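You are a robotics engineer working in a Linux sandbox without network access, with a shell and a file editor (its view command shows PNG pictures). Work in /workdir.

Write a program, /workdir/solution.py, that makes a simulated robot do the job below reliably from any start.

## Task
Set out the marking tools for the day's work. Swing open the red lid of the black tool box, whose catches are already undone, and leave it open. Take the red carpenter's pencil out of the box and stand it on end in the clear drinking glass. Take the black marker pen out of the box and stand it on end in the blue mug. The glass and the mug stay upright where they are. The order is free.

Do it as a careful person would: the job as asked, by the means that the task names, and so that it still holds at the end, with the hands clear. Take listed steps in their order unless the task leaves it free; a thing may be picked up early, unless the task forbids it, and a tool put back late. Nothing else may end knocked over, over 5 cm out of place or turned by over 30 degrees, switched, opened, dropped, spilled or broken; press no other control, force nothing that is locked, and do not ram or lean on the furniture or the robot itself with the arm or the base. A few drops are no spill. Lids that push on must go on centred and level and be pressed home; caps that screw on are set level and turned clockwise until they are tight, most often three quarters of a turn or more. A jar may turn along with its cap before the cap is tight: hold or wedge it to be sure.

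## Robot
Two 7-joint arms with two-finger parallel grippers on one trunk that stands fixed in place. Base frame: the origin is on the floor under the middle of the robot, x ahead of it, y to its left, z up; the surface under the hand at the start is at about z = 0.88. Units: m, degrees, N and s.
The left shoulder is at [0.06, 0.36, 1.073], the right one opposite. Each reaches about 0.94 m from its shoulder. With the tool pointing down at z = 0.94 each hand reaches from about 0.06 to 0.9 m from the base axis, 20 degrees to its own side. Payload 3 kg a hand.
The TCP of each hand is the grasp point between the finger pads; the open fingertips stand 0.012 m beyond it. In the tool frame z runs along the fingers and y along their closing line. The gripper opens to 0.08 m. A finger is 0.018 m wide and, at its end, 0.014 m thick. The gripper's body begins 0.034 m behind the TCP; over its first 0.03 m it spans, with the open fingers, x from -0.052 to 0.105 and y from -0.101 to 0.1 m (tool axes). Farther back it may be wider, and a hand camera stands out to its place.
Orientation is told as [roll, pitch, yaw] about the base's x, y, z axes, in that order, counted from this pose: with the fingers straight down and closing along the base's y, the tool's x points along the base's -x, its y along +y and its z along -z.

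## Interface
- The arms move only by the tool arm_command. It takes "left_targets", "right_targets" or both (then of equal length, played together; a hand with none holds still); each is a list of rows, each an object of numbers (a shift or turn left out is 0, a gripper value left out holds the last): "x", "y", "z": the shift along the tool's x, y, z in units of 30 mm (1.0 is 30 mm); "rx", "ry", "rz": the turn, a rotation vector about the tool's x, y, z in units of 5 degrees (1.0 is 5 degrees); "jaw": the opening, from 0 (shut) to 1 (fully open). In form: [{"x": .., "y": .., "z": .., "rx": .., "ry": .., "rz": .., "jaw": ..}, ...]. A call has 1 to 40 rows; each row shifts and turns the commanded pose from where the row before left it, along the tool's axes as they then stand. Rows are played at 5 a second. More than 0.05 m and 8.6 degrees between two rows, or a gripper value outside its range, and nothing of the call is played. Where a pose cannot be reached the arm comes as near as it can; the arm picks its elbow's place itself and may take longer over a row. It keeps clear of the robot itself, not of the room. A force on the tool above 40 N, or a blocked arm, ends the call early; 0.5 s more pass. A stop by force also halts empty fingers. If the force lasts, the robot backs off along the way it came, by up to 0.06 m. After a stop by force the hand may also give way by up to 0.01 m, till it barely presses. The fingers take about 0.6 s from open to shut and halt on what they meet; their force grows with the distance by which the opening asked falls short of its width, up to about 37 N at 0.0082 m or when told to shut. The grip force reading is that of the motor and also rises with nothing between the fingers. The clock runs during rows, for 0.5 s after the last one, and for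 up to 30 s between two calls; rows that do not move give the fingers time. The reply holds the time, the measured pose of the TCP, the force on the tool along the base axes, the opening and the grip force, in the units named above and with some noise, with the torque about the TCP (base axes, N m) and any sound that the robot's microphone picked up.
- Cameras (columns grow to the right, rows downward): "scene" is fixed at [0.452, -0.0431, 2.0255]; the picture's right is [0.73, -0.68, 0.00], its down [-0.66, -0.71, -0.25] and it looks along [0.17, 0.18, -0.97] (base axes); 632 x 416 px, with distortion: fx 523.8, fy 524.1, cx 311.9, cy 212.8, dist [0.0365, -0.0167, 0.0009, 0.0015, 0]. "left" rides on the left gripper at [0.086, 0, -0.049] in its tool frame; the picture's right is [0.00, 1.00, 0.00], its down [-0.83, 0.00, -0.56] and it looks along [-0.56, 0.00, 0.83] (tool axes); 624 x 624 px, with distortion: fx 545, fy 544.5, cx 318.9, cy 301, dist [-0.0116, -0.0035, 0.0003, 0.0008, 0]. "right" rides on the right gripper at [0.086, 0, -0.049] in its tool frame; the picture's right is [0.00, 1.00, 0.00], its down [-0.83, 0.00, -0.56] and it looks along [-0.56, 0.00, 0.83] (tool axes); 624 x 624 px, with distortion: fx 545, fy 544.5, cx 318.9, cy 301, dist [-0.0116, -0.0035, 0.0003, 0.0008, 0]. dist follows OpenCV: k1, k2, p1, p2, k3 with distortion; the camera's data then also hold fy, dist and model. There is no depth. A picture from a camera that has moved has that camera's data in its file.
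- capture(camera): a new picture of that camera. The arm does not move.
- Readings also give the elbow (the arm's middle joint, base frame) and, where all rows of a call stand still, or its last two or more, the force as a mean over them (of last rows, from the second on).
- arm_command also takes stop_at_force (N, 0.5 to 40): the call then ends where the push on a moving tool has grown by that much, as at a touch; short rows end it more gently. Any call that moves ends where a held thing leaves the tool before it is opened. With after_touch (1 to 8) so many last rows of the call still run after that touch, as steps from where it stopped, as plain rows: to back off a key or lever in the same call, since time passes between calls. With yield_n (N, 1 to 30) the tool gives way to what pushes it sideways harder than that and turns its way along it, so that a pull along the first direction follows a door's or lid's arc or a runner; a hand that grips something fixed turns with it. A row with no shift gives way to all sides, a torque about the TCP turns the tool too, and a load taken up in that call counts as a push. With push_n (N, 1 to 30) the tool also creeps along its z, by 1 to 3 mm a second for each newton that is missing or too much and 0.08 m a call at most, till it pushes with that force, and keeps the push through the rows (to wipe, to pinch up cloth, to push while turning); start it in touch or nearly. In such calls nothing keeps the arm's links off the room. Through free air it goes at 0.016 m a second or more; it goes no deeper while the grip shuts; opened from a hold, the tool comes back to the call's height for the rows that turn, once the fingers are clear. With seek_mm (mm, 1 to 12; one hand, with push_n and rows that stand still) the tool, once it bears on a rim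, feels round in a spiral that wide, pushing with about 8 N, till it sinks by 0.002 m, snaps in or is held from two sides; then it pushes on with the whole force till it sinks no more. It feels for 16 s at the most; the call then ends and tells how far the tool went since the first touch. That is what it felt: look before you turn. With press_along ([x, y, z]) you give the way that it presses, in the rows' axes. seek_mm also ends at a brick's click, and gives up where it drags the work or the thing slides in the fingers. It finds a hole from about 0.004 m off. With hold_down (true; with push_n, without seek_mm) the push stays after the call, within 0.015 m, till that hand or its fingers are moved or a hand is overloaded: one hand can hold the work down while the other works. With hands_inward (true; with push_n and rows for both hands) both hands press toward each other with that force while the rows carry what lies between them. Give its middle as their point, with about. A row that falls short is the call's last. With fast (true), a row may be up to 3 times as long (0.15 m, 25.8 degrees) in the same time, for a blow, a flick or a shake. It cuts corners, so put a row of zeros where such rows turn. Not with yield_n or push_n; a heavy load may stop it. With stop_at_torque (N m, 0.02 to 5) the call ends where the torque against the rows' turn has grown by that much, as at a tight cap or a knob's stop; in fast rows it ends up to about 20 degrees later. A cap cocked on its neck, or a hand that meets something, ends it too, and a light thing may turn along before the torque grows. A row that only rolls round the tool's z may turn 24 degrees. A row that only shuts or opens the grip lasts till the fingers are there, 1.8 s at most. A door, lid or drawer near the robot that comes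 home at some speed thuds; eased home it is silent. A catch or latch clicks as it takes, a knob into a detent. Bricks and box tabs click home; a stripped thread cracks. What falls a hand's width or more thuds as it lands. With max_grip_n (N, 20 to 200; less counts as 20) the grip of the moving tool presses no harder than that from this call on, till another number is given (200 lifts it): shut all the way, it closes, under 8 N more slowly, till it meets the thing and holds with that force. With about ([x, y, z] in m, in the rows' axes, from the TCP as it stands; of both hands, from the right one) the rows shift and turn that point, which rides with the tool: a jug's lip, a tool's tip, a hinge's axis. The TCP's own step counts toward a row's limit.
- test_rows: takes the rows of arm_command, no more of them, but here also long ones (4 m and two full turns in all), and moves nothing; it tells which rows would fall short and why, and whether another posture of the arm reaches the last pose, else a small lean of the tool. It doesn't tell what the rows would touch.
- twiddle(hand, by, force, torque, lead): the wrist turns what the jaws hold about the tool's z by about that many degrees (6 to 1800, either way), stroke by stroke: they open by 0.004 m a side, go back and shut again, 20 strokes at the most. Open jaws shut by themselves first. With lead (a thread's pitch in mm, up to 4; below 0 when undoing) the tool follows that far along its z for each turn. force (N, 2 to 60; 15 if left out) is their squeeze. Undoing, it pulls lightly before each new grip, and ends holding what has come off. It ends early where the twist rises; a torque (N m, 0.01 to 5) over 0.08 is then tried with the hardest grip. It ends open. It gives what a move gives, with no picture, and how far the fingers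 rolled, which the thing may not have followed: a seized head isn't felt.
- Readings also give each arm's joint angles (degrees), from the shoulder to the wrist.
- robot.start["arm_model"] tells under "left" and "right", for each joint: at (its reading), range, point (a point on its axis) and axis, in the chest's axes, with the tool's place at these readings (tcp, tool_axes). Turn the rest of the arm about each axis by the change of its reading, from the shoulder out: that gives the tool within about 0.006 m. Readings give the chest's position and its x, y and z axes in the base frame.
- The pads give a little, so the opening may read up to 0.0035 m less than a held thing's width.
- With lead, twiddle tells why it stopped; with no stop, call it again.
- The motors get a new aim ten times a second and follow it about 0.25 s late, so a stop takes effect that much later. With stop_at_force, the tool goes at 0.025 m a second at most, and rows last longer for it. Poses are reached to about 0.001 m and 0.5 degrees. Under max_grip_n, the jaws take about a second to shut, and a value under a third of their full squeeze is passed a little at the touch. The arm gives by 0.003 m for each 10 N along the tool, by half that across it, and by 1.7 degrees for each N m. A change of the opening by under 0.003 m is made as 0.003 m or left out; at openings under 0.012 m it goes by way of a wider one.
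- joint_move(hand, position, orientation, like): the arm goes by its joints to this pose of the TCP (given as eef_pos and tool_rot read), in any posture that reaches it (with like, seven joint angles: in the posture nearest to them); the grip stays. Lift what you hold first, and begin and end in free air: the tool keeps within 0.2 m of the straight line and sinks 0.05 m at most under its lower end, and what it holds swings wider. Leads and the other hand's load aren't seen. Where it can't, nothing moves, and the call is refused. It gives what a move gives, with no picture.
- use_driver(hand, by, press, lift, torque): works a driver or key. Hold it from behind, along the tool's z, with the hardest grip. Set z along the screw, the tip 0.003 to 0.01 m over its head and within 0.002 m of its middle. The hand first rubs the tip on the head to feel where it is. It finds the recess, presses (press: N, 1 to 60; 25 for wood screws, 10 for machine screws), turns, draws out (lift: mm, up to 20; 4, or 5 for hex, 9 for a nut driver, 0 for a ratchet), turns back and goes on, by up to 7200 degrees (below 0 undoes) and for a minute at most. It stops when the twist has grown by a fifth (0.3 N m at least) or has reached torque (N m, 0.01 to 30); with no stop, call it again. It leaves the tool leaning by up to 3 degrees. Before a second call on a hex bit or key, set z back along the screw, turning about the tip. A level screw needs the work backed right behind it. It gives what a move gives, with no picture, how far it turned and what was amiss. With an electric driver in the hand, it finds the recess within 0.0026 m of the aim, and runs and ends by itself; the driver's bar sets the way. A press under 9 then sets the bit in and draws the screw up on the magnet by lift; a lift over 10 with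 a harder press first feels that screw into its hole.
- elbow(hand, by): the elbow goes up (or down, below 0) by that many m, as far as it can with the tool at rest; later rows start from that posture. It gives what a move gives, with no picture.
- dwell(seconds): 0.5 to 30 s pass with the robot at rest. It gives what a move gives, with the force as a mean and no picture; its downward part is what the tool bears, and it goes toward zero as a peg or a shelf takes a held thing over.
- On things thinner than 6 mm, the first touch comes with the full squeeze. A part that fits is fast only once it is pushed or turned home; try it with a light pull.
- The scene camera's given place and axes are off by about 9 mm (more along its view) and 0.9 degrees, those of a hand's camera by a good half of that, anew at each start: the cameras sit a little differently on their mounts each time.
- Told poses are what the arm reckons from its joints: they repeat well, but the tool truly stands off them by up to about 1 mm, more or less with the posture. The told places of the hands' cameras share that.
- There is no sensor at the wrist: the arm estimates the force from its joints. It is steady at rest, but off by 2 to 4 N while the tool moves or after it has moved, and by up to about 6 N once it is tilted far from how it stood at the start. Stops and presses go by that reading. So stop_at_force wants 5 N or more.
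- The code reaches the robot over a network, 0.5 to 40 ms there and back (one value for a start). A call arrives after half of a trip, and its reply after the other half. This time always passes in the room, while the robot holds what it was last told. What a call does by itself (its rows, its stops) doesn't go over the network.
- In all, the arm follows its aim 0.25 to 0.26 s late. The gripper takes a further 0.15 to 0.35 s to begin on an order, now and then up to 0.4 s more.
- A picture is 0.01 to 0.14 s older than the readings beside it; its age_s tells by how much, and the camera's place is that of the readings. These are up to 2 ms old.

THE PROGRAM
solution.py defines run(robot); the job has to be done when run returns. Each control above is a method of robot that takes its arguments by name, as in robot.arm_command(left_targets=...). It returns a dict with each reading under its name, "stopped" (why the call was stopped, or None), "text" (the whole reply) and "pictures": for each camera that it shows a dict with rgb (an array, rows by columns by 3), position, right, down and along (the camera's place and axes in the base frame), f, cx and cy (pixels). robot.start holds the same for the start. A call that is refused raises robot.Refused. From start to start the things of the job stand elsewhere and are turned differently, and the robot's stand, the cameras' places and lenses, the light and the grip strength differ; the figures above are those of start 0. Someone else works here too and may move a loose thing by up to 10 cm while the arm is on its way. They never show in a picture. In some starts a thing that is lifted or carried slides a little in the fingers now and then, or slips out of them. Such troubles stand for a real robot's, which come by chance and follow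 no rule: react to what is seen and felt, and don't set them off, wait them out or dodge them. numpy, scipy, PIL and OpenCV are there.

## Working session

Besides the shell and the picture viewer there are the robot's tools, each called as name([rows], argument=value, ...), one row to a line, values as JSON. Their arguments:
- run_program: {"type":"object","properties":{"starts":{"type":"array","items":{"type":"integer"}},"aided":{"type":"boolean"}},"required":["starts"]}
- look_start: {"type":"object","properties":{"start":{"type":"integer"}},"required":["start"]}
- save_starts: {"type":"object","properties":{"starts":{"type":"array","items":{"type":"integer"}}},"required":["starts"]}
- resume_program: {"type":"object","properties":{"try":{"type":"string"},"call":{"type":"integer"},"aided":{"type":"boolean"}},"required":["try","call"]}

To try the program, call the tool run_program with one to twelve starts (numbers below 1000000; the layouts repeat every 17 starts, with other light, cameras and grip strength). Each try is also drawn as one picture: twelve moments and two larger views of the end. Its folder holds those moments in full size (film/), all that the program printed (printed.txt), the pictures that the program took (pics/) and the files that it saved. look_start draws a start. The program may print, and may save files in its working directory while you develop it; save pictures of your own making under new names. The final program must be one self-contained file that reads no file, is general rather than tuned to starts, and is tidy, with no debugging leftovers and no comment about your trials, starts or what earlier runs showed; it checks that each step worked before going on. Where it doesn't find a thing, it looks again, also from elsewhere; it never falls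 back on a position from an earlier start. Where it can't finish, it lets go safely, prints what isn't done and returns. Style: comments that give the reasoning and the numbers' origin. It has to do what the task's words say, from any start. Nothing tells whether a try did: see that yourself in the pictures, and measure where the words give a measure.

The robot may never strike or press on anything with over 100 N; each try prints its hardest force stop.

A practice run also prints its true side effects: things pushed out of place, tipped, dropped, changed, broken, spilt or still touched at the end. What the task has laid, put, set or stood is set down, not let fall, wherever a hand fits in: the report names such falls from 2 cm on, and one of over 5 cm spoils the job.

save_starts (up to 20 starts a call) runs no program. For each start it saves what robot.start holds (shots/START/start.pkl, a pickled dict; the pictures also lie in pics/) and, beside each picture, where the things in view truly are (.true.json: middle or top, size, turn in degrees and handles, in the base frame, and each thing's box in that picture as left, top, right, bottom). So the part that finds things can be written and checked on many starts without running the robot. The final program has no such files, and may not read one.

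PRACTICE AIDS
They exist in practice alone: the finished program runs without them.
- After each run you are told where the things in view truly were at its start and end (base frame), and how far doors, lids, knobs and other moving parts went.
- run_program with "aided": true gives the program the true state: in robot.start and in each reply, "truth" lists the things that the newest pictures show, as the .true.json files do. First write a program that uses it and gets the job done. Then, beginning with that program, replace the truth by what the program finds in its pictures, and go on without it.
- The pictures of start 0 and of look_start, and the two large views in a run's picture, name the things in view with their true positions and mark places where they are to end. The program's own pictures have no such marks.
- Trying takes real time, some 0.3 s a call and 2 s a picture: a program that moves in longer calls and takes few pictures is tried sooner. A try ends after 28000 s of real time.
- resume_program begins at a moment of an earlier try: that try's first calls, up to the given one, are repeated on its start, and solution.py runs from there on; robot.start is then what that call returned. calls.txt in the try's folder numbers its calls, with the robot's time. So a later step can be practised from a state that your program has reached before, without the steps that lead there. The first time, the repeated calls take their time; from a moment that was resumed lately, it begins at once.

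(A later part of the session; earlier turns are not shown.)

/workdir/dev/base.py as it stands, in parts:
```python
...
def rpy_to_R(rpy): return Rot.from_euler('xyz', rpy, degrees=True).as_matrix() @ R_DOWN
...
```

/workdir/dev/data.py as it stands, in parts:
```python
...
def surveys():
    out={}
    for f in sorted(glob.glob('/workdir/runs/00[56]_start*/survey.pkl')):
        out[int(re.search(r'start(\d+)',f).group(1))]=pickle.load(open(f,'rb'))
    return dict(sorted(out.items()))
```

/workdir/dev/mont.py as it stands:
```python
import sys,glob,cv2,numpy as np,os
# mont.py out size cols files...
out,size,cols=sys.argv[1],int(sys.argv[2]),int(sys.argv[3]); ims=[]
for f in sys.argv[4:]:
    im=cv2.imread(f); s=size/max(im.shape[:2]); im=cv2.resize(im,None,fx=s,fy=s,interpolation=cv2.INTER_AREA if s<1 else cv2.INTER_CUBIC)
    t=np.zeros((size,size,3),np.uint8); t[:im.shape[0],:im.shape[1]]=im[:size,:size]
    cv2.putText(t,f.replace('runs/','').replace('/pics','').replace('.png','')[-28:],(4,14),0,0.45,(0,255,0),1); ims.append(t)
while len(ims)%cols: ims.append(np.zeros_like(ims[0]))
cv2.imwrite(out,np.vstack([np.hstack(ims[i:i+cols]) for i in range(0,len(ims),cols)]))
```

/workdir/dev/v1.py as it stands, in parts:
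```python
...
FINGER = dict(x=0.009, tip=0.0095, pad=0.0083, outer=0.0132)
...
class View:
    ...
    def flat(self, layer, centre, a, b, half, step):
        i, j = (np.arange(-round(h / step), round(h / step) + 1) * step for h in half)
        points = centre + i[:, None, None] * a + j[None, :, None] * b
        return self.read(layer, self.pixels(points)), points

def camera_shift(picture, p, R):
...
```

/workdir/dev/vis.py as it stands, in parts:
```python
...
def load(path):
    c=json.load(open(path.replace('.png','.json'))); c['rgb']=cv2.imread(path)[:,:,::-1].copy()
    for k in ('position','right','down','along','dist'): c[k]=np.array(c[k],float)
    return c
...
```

View /workdir/view/a.png

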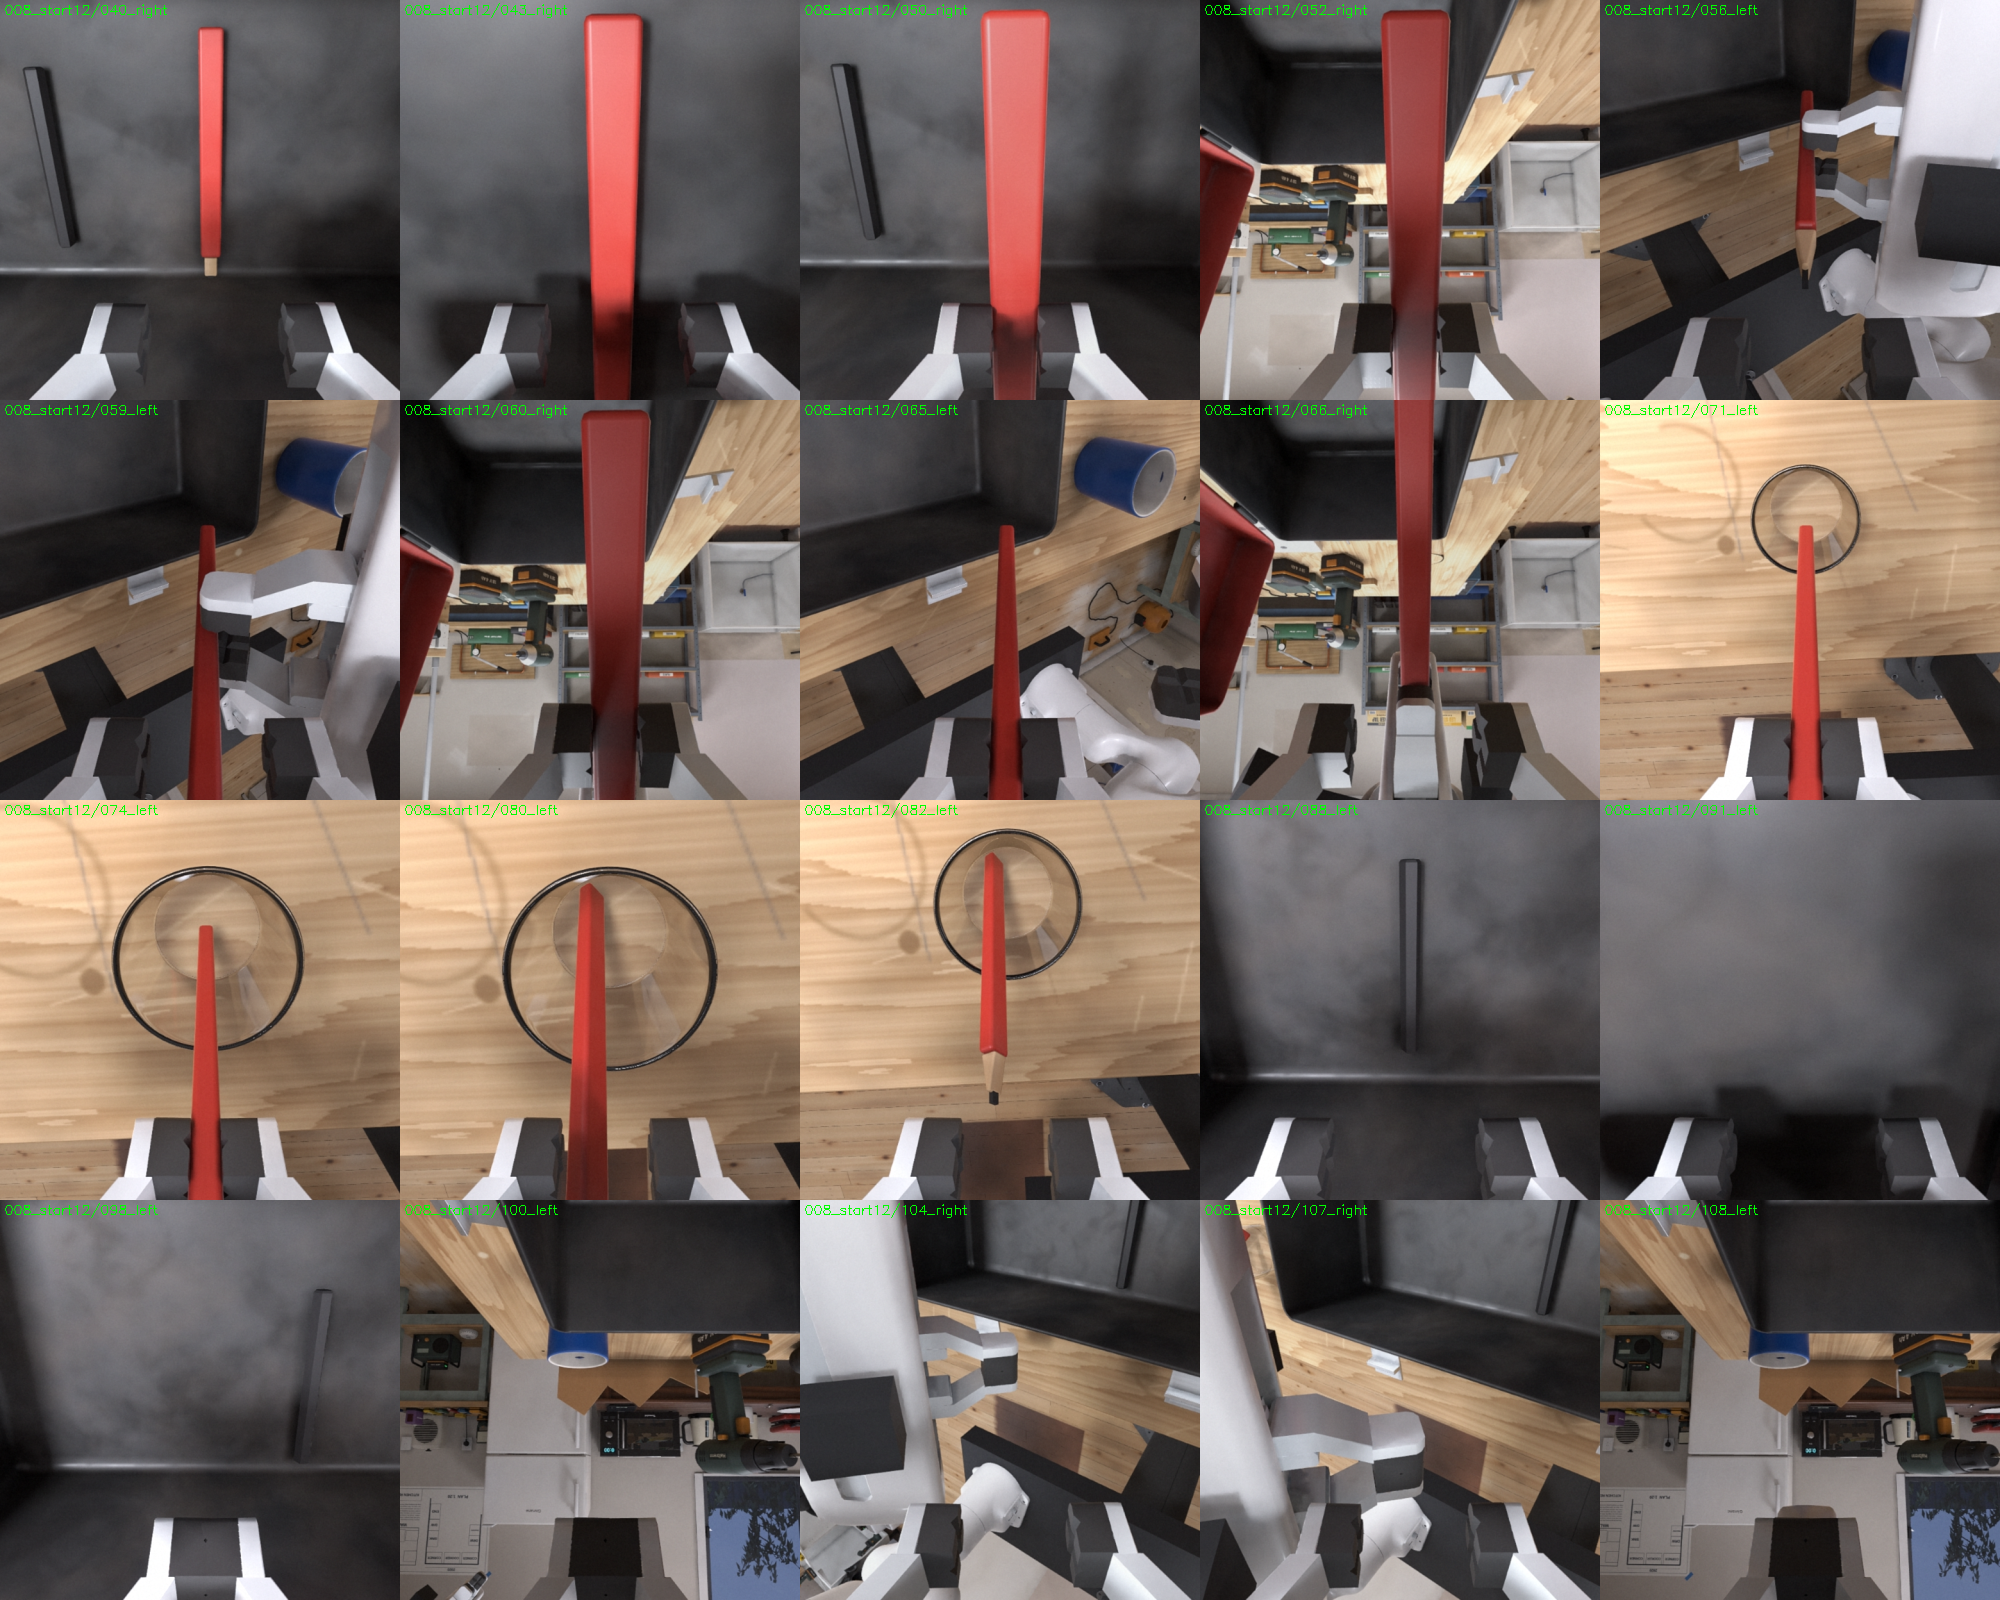

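```bash
cd /workdir/dev; cat > t4.py <<'E'
from v1 import *; from data import *; from base import rpy_to_R; import time
np.set_printoptions(precision=1,suppress=True,linewidth=200)
def camera_shift2(picture, p, R):
    view = View(picture); F = FINGER; step = 0.0001
    image, pts = view.flat(view.white, p + R @ [F['x'], 0, 0.010], -R[:, 2], R[:, 1], (0.028, 0.03), step)
    image = np.nan_to_num(np.gradient(cv2.GaussianBlur(image,(0,0),1.5), axis=1))
    best = (-1,)
    for s in np.arange(0.84, 1.2, 0.003):
        z, y = np.meshgrid(np.arange(-40, 101) * step / s, np.abs(np.arange(-110, 111)) * step / s, indexing='ij')
        soft = lambda d: np.clip(d / 0.0002 + 0.5, 0, 1)
        t = cv2.GaussianBlur((soft(z) * soft(y - F['pad'])).astype(np.float32),(0,0),2.5)
        m = cv2.matchTemplate(image, np.gradient(t,axis=1), cv2.TM_CCORR_NORMED)
        _, score, _, (j, i) = cv2.minMaxLoc(m)
        if score > best[0]: best = (score, s, pts[i + 40, j + 110])
    score, s, tip = best
    true_tip = p + R @ [F['x'], 0, F['tip']]
    return true_tip - (tip - view.origin) / s - view.origin, score
if __name__=='__main__':
  ims=[]
  for k,s in surveys().items():
    for h in('left','right'):
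        res=[]
        for e in s['log']:
            if e['cam']!=h or e['tag'] not in('side','side2','inside2','front'): continue
            p=np.array(e['state'][h+'_eef_pos']); R=rpy_to_R(e['state'][h+'_tool_rot']); t=time.time()
            d,sc=camera_shift2(e['pic'],p,R); A=View(e['pic']).axes
            res.append(f'{A.T@d*1000} {sc:.2f}')
            if e['tag']=='inside2':
                d,_=camera_shift(e['pic'],p,R); v=View(e['pic'],d)
                ims.append(v.flat(v.white,p+R@[0.009,0,-0.005],-R[:,2],R[:,1],(0.025,0.035),0.0001)[0])
        print(k,h,*res,round(time.time()-t,1))
  m=np.nanmedian(ims,0); cv2.imwrite('../view/a.png',cv2.resize(np.nan_to_num(np.exp(m)-10).clip(0,255).astype(np.uint8),None,fx=1.5,fy=1.5))
E
python3 t4.py 2>&1 | grep -v Warn
```

```text
  m=np.nanmedian(ims,0); cv2.imwrite('../view/a.png',cv2.resize(np.nan_to_num(np.exp(m)-10).clip(0,255).astype(np.uint8),None,fx=1.5,fy=1.5))
0 left [ 4.6  0.5 -0.8] 0.95 [ 4.9  0.5 -0.8] 0.96 [ 4.8  0.4 -1.1] 0.96 [ 4.9  0.6 -0.6] 0.97 1.8
0 right [-7.1  5.6  4.1] 0.98 [-7.4  5.8  4.2] 0.98 0.8
1 left [-4.9  4.   0.3] 0.96 [-4.8  4.1  0. ] 0.96 [-5.   3.9  0.4] 0.96 [-5.1  4.   0.2] 0.97 1.6
1 right [ 4.8  1.4 -4.3] 0.98 [ 4.3  1.5 -4.1] 0.98 0.9
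2 left [ 2.6 -0.4 -3. ] 0.95 [ 2.9 -0.6 -3.1] 0.95 [ 2.8 -0.  -3.5] 0.95 [ 2.6 -0.3 -2.7] 0.96 1.6
2 right [ -3.7  -6.7 -11.1] 0.97 [ -3.4  -6.2 -10.9] 0.96 0.8
3 left [ 0.6 -4.2 -1.7] 0.98 [-0.2 -4.  -1.1] 0.99 [ 0.5 -4.3 -1.5] 0.98 [ 0.2 -4.5 -2. ] 0.98 1.7
3 right [-0.3  1.3 -6.8] 0.98 [-0.4  1.2 -7. ] 0.98 0.8
4 left [0.2 1.1 0.2] 0.99 [-0.   1.1  0.6] 0.98 [0.2 0.9 0.2] 0.99 [ 0.1  0.9 -0.3] 0.98 1.6
4 right [-2.5  0.2 -7. ] 0.96 [-2.7  0.2 -7.4] 0.95 0.8
5 left [ 1.   1.5 -6.1] 0.97 [ 0.7  1.2 -6.1] 0.98 [ 0.7  1.  -5.8] 0.98 [ 0.6  1.2 -6.2] 0.98 1.7
5 right [-2.5 -5.2  2.4] 0.95 [-3.  -4.9  2.3] 0.95 0.7
6 left [-1.3 -1.3  1.8] 0.97 [-1.6 -0.7  2.1] 0.96 [-1.2 -1.2  1.6] 0.96 [-1.6 -1.2  2. ] 0.97 1.8
6 right [-3.3 -2.9 -0.1] 0.96 [-4.  -2.9 -0.6] 0.95 0.8
7 left [ 6.   1.7 -9.5] 0.97 [ 5.7  1.3 -8.8] 0.98 [ 5.6  1.6 -9.3] 0.97 [ 6.   1.7 -9.9] 0.98 1.9
7 right [-1.8 -1.1 -5.8] 0.96 [-1.7 -1.4 -5.4] 0.96 0.7
12 left [-1.2 -1.6  0.2] 0.95 [-1.8 -1.5  0. ] 0.95 [-1.1 -1.6  0.1] 0.96 [-1.5 -1.4  0.3] 0.97 1.6
12 right [-2.4  0.5 -8.8] 0.98 [-2.8  0.7 -8.6] 0.97 0.8
16 left [0.3 2.9 0.8] 0.96 [0.1 2.8 0.5] 0.96 0.8
16 right [1.3 1.3 0. ] 0.96 [ 1.2  1.7 -0.2] 0.96 [ 1.2  1.1 -0.1] 0.96 [1.1 0.9 0.2] 0.97 1.7
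```

View /workdir/view/a.png

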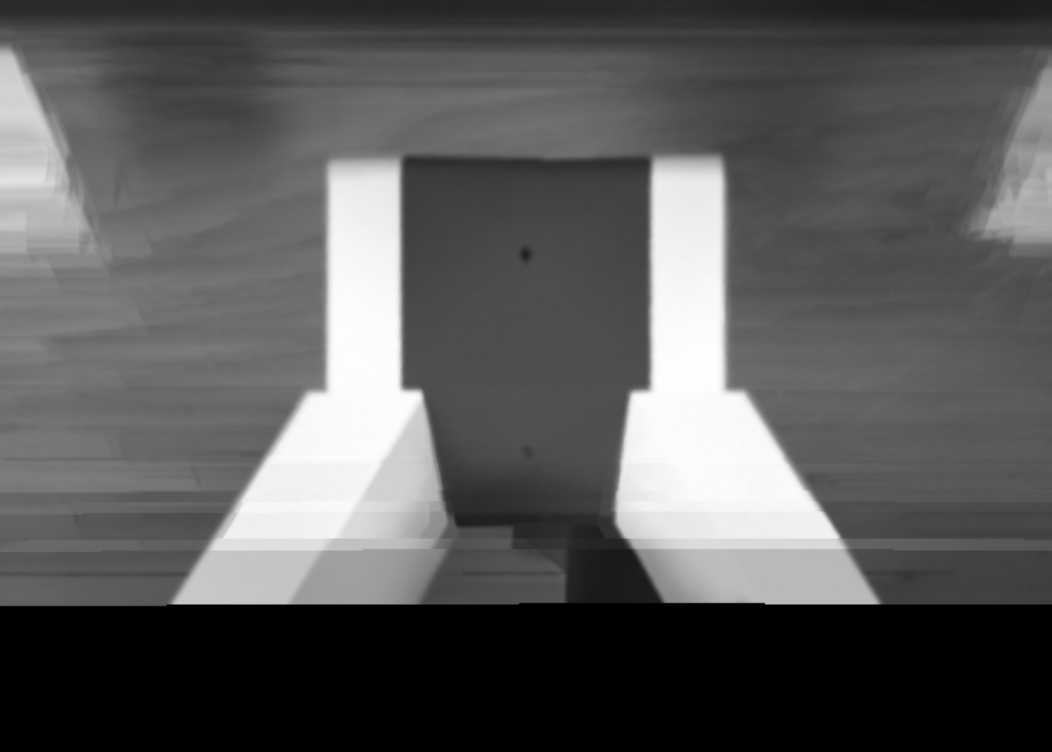

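```bash
cd /workdir/dev; cat > t5.py <<'E'
from v1 import *; from data import *; from base import rpy_to_R; from t4 import camera_shift2
import json,glob
S=surveys(); sh={}
for k,s in S.items():
    for h in('left','right'):
        e=[e for e in s['log'] if e['cam']==h and e['tag']=='side'][0]
        p=np.array(e['state'][h+'_eef_pos']); R=rpy_to_R(e['state'][h+'_tool_rot'])
        sh[k,h]=R.T@camera_shift2(e['pic'],p,R)[0]
pickle.dump(sh,open('shift.pkl','wb'))
for t in S[0]['log'][-1]['truth']: 
    if t['name'] in('tool box','tool box lid','carpenter pencil','marker pen'): print(t)
for t in S[0]['log'][4]['truth']: 
    if t['name'] in('tumbler','mug'): print(t)
ims=[]
for k,s in S.items():
    for e in s['log']:
        if e['tag']=='inside':
            h=e['cam']; R=rpy_to_R(e['state'][h+'_tool_rot']); v=View(e['pic'],R@sh[k,h])
            H=np.array([t for t in e['truth'] if t['name']=='tool box lid'][0]['pivot']); c=np.array([H[0]-0.106,H[1],0.892])
            im,_=v.flat(v.dark,c,np.array([-1.,0,0]),np.array([0,-1.,0]),(0.125,0.22),0.001)
            ims.append(np.nan_to_num((-im-np.log(12))/(np.log(160)-np.log(12))*255).clip(0,255).astype(np.uint8))
cv2.imwrite('../view/a.png',np.vstack([np.hstack(ims[i:i+4]) for i in range(0,20,4)]))
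E
python3 t5.py
```

```text
{'name': 'tool box lid', 'centre': [0.902, 0.1, 1.099], 'handles': [[0.898, 0.1, 1.213]], 'moves': 'turns', 'axis': [0.0, 1.0, 0.0], 'pivot': [0.836, 0.1, 1.004], 'now': 105.0, 'shut_open': [0.0, 105.0]}
{'name': 'carpenter pencil', 'centre': [0.725, 0.05, 0.888], 'size': [0.15, 0.014, 0.008], 'yaw': -180.0, 'tilt': 0, 'foot_top_z': [0.884, 0.892]}
{'name': 'marker pen', 'centre': [0.72, 0.152, 0.89], 'size': [0.12, 0.012, 0.012], 'yaw': -180.0, 'tilt': 23, 'foot_top_z': [0.882, 0.897]}
{'name': 'tool box', 'centre': [0.73, 0.1, 0.941], 'size': [0.4, 0.208, 0.123], 'yaw': -90.0, 'tilt': 0, 'foot_top_z': [0.88, 1.003]}
{'name': 'tumbler', 'centre': [0.6, 0.432, 0.926], 'size': [0.08, 0.078, 0.092], 'yaw': 143.0, 'tilt': 0, 'foot_top_z': [0.88, 0.972]}
{'name': 'mug', 'centre': [0.639, -0.284, 0.927], 'size': [0.116, 0.078, 0.095], 'yaw': 168.0, 'tilt': 0, 'foot_top_z': [0.88, 0.975], 'handles': [[0.587, -0.274, 0.935]]}
```

View /workdir/view/a.png

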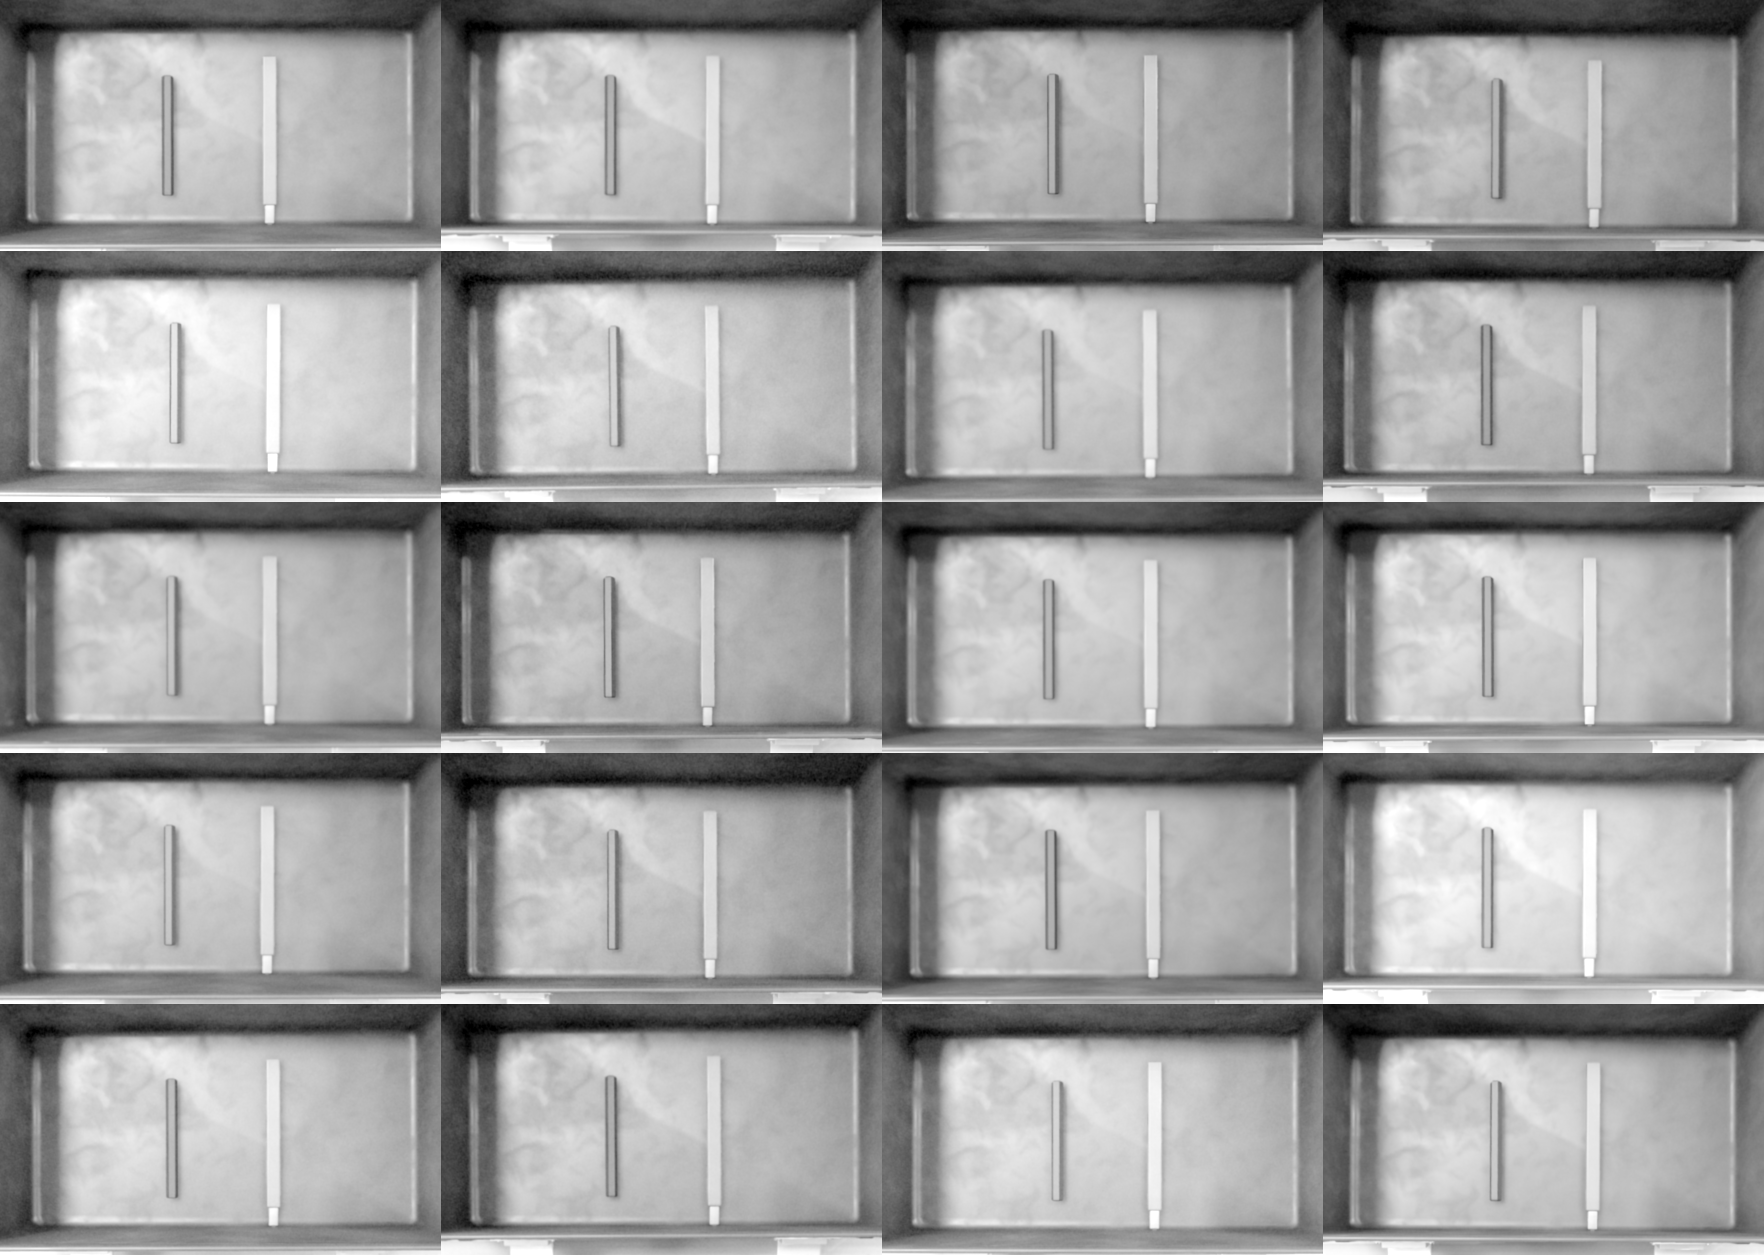

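```bash
cd /workdir/dev; cat > t6.py <<'E'
from v1 import *; from data import *; from base import rpy_to_R
S=surveys(); sh=pickle.load(open('shift.pkl','rb'))
def cup(e):
    for t in e['truth']:
        if t['name']=='tumbler' and e['cam']=='left': return np.array([*t['centre'][:2],0.972])
        if t['name']=='mug' and e['cam']=='right':
            a=np.radians(t['yaw']); return np.array([t['centre'][0]-0.019*np.cos(a),t['centre'][1]-0.019*np.sin(a),0.975])
ims=[]
for k,s in S.items():
    for e in s['log']:
        if e['tag'] in('side','side2'):
            h=e['cam']; R=rpy_to_R(e['state'][h+'_tool_rot']); v=View(e['pic'],R@sh[k,h]); c=cup(e)
            if c is None: ims.append(np.zeros((241,241,3),np.uint8)); continue
            im=np.dstack([v.flat(e['pic']['rgb'][...,i].astype(np.float32),c,np.array([-1.,0,0]),np.array([0,-1.,0]),(0.06,0.06),0.0005)[0] for i in (2,1,0)])
            im=np.nan_to_num(im).astype(np.uint8); cv2.circle(im,(120,120),2,(0,255,0),-1); ims.append(im)
cv2.imwrite('../view/a.png',np.vstack([np.hstack(ims[i:i+8]) for i in range(0,40,8)]))
E
python3 t6.py
```

```text
(no output)
```

View /workdir/view/a.png

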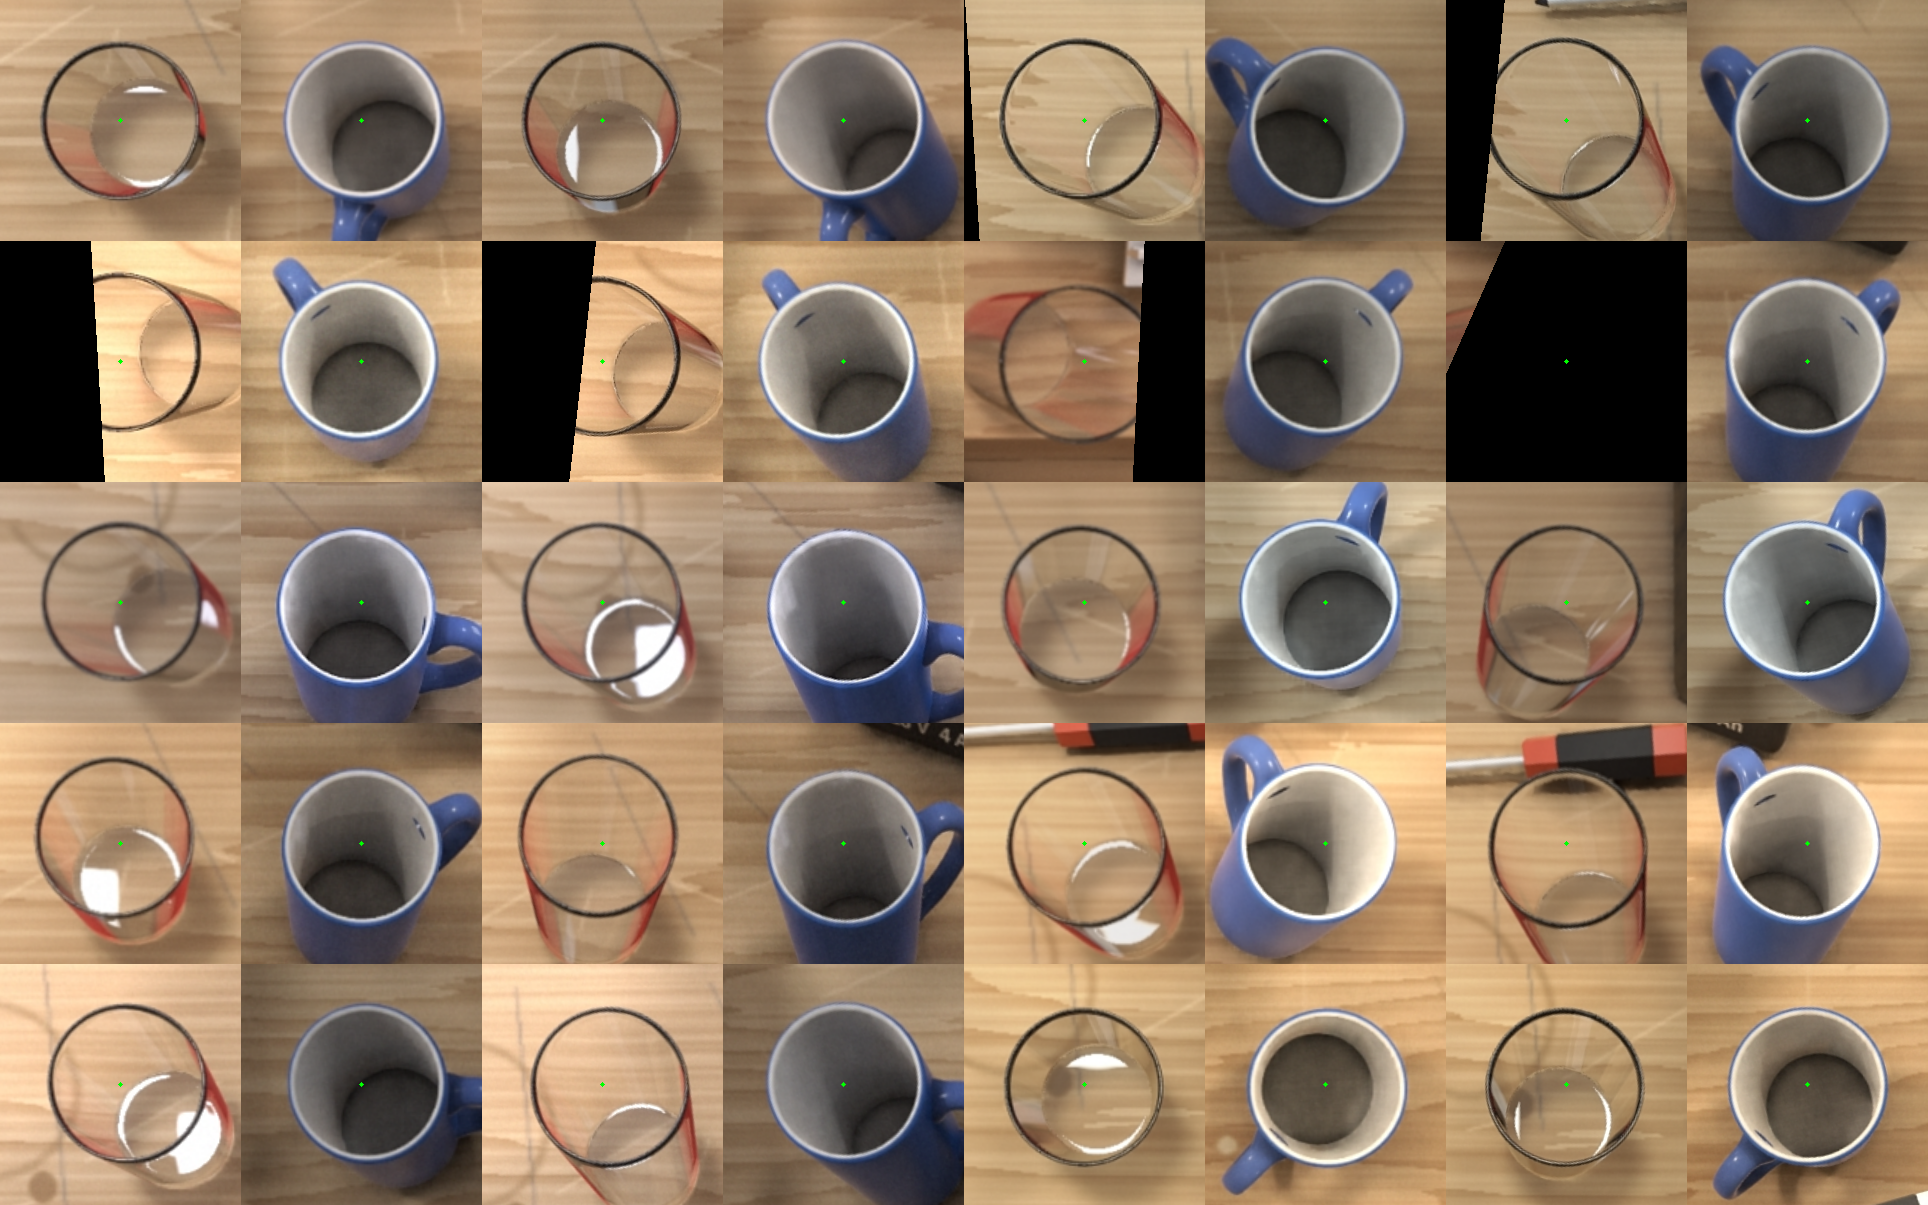

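```bash
cd /workdir/dev; cat > t7.py <<'E'
import json,glob,numpy as np
for k in range(17):
    T={}
    for f in glob.glob(f'../shots/{k}/pics/*.true.json'):
        d=json.load(open(f)); d=d['things'] if isinstance(d,dict) else d
        for t in d: T[t['name']]=t
    b=T['tool box']['centre']; g=T.get('tumbler'); m=T.get('mug')
    rel=lambda t: None if t is None else np.round(np.array(t['centre'][:2])-b[:2],3).tolist()
    oth=[(n,rel(t)) for n,t in T.items() if n not in('tool box','tumbler','mug','tool box lid') and t['centre'][0]<0.84 and 'catch' not in n and 'latch' not in n]
    print(k,b[:2],'glass',rel(g),'mug',rel(m),m and m['yaw'],oth)
E
python3 t7.py; python3 - <<'E'
import pickle
s=pickle.load(open('/workdir/shots/3/start.pkl','rb'))
print(s.keys()); print({k:(v if k!='rgb' else v.shape) for k,v in s['pictures']['left'].items()})
for k in range(17):
    s=pickle.load(open(f'/workdir/shots/{k}/start.pkl','rb')); print(k,s['left_eef_pos'],s['right_eef_pos'],s['chest position'],s['pictures']['scene']['position'],s['pictures']['left']['rgb'].shape,round(s['pictures']['left']['f']))
E
```

```text
dict_keys(['stopped', 'text', 'time_s', 'left_eef_pos', 'left_tool_rot', 'left_wrist_force', 'left_moment', 'left_width', 'left_grasp_force', 'left_joint angles', 'left_elbow', 'right_eef_pos', 'right_tool_rot', 'right_wrist_force', 'right_moment', 'right_width', 'right_grasp_force', 'right_joint angles', 'right_elbow', 'chest position', 'chest axes', 'pictures', 'arm_model'])
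{'position': array([0.2215, 0.1312, 1.5004]), 'right': array([-1.e-03,  1.e+00,  9.e-04]), 'down': array([8.282e-01, 4.000e-04, 5.604e-01]), 'along': array([ 0.5604,  0.0013, -0.8282]), 'f': 545.0, 'cx': 318.9, 'cy': 301.0, 'fy': 544.5, 'dist': array([-0.0116, -0.0035,  0.0003,  0.0008,  0.    ]), 'model': 'radial', 'age_s': 0.033, 'rgb': (624, 624, 3)}
0 [0.4331, 0.2774, 1.3984] [0.473, -0.1087, 1.3721] [0.0, -0.0001, 1.073] [ 0.452  -0.0431  2.0255] (624, 624, 3) 545
1 [0.4561, 0.2527, 1.4082] [0.4558, -0.1652, 1.3992] [-0.0002, -0.0, 1.073] [0.4563 0.3685 2.1286] (624, 624, 3) 545
2 [0.4684, 0.2791, 1.3521] [0.3237, -0.0889, 1.453] [0.0001, -0.0, 1.0732] [0.5239 0.0229 2.1862] (624, 624, 3) 545
3 [0.3087, 0.1319, 1.452] [0.4237, -0.2357, 1.417] [-0.0001, 0.0, 1.0731] [ 0.4929 -0.0077  2.0882] (624, 624, 3) 545
4 [0.5491, 0.2788, 1.3456] [0.4608, -0.1538, 1.352] [0.0002, 0.0, 1.0731] [ 0.5962 -0.2743  2.0674] (624, 624, 3) 545
5 [0.4472, 0.1882, 1.3564] [0.4698, -0.1209, 1.3557] [-0.0, -0.0, 1.073] [0.5576 0.2442 1.9834] (624, 624, 3) 545
6 [0.4503, 0.1813, 1.3898] [0.5127, -0.2075, 1.3697] [0.0001, 0.0001, 1.073] [ 0.5792 -0.2449  2.0727] (624, 624, 3) 545
7 [0.3632, 0.1917, 1.4538] [0.3737, -0.17, 1.442] [0.0001, 0.0, 1.0729] [ 0.4502 -0.2831  2.1636] (624, 624, 3) 545
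8 [0.4581, 0.2502, 1.3735] [0.4703, -0.1175, 1.3749] [-0.0, -0.0001, 1.073] [0.4859 0.5441 1.9995] (624, 624, 3) 545
9 [0.4527, 0.1748, 1.4101] [0.4467, -0.19, 1.4129] [0.0001, 0.0, 1.073] [0.5094 0.2132 2.0722] (624, 624, 3) 545
10 [0.4448, 0.1935, 1.411] [0.4221, -0.2382, 1.3895] [-0.0, -0.0002, 1.073] [0.5793 0.187  2.0367] (624, 624, 3) 545
11 [0.4745, 0.3498, 1.3805] [0.3271, -0.0754, 1.4277] [-0.0, -0.0, 1.0731] [ 0.5123 -0.0718  2.005 ] (624, 624, 3) 545
12 [0.5189, 0.3564, 1.3581] [0.4737, -0.1049, 1.3671] [-0.0, 0.0, 1.0727] [0.6038 0.4437 1.9927] (624, 624, 3) 545
13 [0.375, 0.1666, 1.4374] [0.3796, -0.1569, 1.4247] [0.0, -0.0001, 1.0729] [0.5231 0.0676 2.1079] (624, 624, 3) 545
14 [0.3787, 0.1586, 1.4233] [0.3816, -0.15, 1.4214] [0.0, 0.0001, 1.0729] [ 0.403  -0.3831  2.297 ] (624, 624, 3) 545
15 [0.4238, 0.2365, 1.4223] [0.3787, -0.1589, 1.42] [0.0, -0.0001, 1.0729] [ 0.4557 -0.0124  2.1876] (624, 624, 3) 545
16 [0.465, 0.1393, 1.3687] [0.4527, -0.1736, 1.3693] [-0.0, -0.0, 1.0728] [0.5612 0.1031 2.0529] (624, 624, 3) 545Traceback (most recent call last):
  File "/workdir/dev/t7.py", line 7, in <module>
    b=T['tool box']['centre']; g=T.get('tumbler'); m=T.get('mug')
      ~^^^^^^^^^^^^
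KeyError: 'tool box'
```

```bash
cd /workdir/dev; ls ../shots/0/pics ../shots/1/pics; sed -i "s/b=T\['tool box'\]\['centre'\]/b=(np.array(T['tool box lid']['pivot'])-[0.106,0,0]).round(3).tolist()/" t7.py; python3 t7.py
```

```text
../shots/0/pics:
000_left.json
000_left.png
000_left.true.json
000_right.json
000_right.png
000_right.true.json
000_scene.json
000_scene.png
000_scene.true.json

../shots/1/pics:
000_left.json
000_left.png
000_left.true.json
000_right.json
000_right.png
000_right.true.json
000_scene.json
000_scene.png
000_scene.true.json
0 [0.73, 0.1] glass [-0.13, 0.332] mug [-0.091, -0.384] 168.0 []
1 [0.73, 0.05] glass [-0.039, 0.498] mug [-0.046, -0.501] 45.0 []
2 [0.73, 0.05] glass [-0.163, 0.532] mug [-0.038, -0.373] 35.0 []
3 [0.73, 0.0] glass [-0.205, 0.164] mug [-0.013, -0.475] -44.0 []
4 [0.78, 0.05] glass [-0.146, 0.455] mug [-0.025, -0.416] -97.0 []
5 [0.73, 0.05] glass [-0.078, 0.289] mug [-0.066, -0.36] -21.0 []
6 [0.78, 0.05] glass [-0.081, 0.351] mug [-0.013, -0.45] -62.0 []
7 [0.73, 0.05] glass [-0.019, 0.412] mug [-0.004, -0.524] 28.0 []
8 [0.73, 0.1] glass [-0.185, 0.488] mug [-0.115, -0.28] 23.0 []
9 [0.73, 0.05] glass [-0.159, 0.29] mug [-0.003, -0.447] -120.0 []
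10 [0.73, -0.05] glass [-0.111, 0.423] mug [-0.057, -0.283] 101.0 []
11 [0.73, 0.1] glass [-0.023, 0.279] mug [-0.19, -0.286] 20.0 []
12 [0.78, 0.1] glass [-0.082, 0.393] mug [-0.099, -0.392] -91.0 []
13 [0.78, 0.0] glass [-0.125, 0.514] mug [-0.071, -0.276] -158.0 []
14 [0.73, 0.05] glass [-0.187, 0.226] mug [-0.198, -0.394] -99.0 []
15 [0.73, 0.05] glass [-0.074, 0.504] mug [-0.058, -0.495] 62.0 []
16 [0.73, -0.05] glass [-0.128, 0.451] mug [-0.177, -0.328] 136.0 []
```

```bash
cd /workdir/dev; cat > t7.py <<'E'
import json,glob,numpy as np
for k in range(17):
    T={}
    for f in glob.glob(f'../shots/{k}/pics/*.true.json'):
        d=json.load(open(f)); d=d['things'] if isinstance(d,dict) else d
        for t in d: T[t['name']]=t
    out=[]
    for c in('tumbler','mug'):
        p=np.array(T[c]['centre'][:2]); near=[]
        for n,t in T.items():
            if n in(c,'tool box','tool box lid') or 'size' not in t or t['foot_top_z'][1]<0.97: continue
            a=np.radians(t['yaw']); d=p-t['centre'][:2]; l=np.array([d@[np.cos(a),np.sin(a)],d@[-np.sin(a),np.cos(a)]])
            g=np.linalg.norm(np.maximum(np.abs(l)-np.array(t['size'][:2])/2,0))
            if g<0.17: near.append((n,round(float(g),3),(-d).round(2).tolist(),t['foot_top_z'][1]))
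        out.append((c,near))
    print(k,*out)
E
python3 t7.py; cd ..; python3 dev/mont.py view/a.png 632 3 shots/{7,6,4}/pics/000_scene.png
```

```text
0 ('tumbler', []) ('mug', [])
1 ('tumbler', []) ('mug', [])
2 ('tumbler', []) ('mug', [])
3 ('tumbler', []) ('mug', [])
4 ('tumbler', []) ('mug', [])
5 ('tumbler', []) ('mug', [])
6 ('tumbler', []) ('mug', [])
7 ('tumbler', []) ('mug', [])
8 ('tumbler', []) ('mug', [])
9 ('tumbler', []) ('mug', [])
10 ('tumbler', []) ('mug', [])
11 ('tumbler', []) ('mug', [])
12 ('tumbler', []) ('mug', [])
13 ('tumbler', []) ('mug', [])
14 ('tumbler', []) ('mug', [])
15 ('tumbler', []) ('mug', [])
16 ('tumbler', []) ('mug', [])
```

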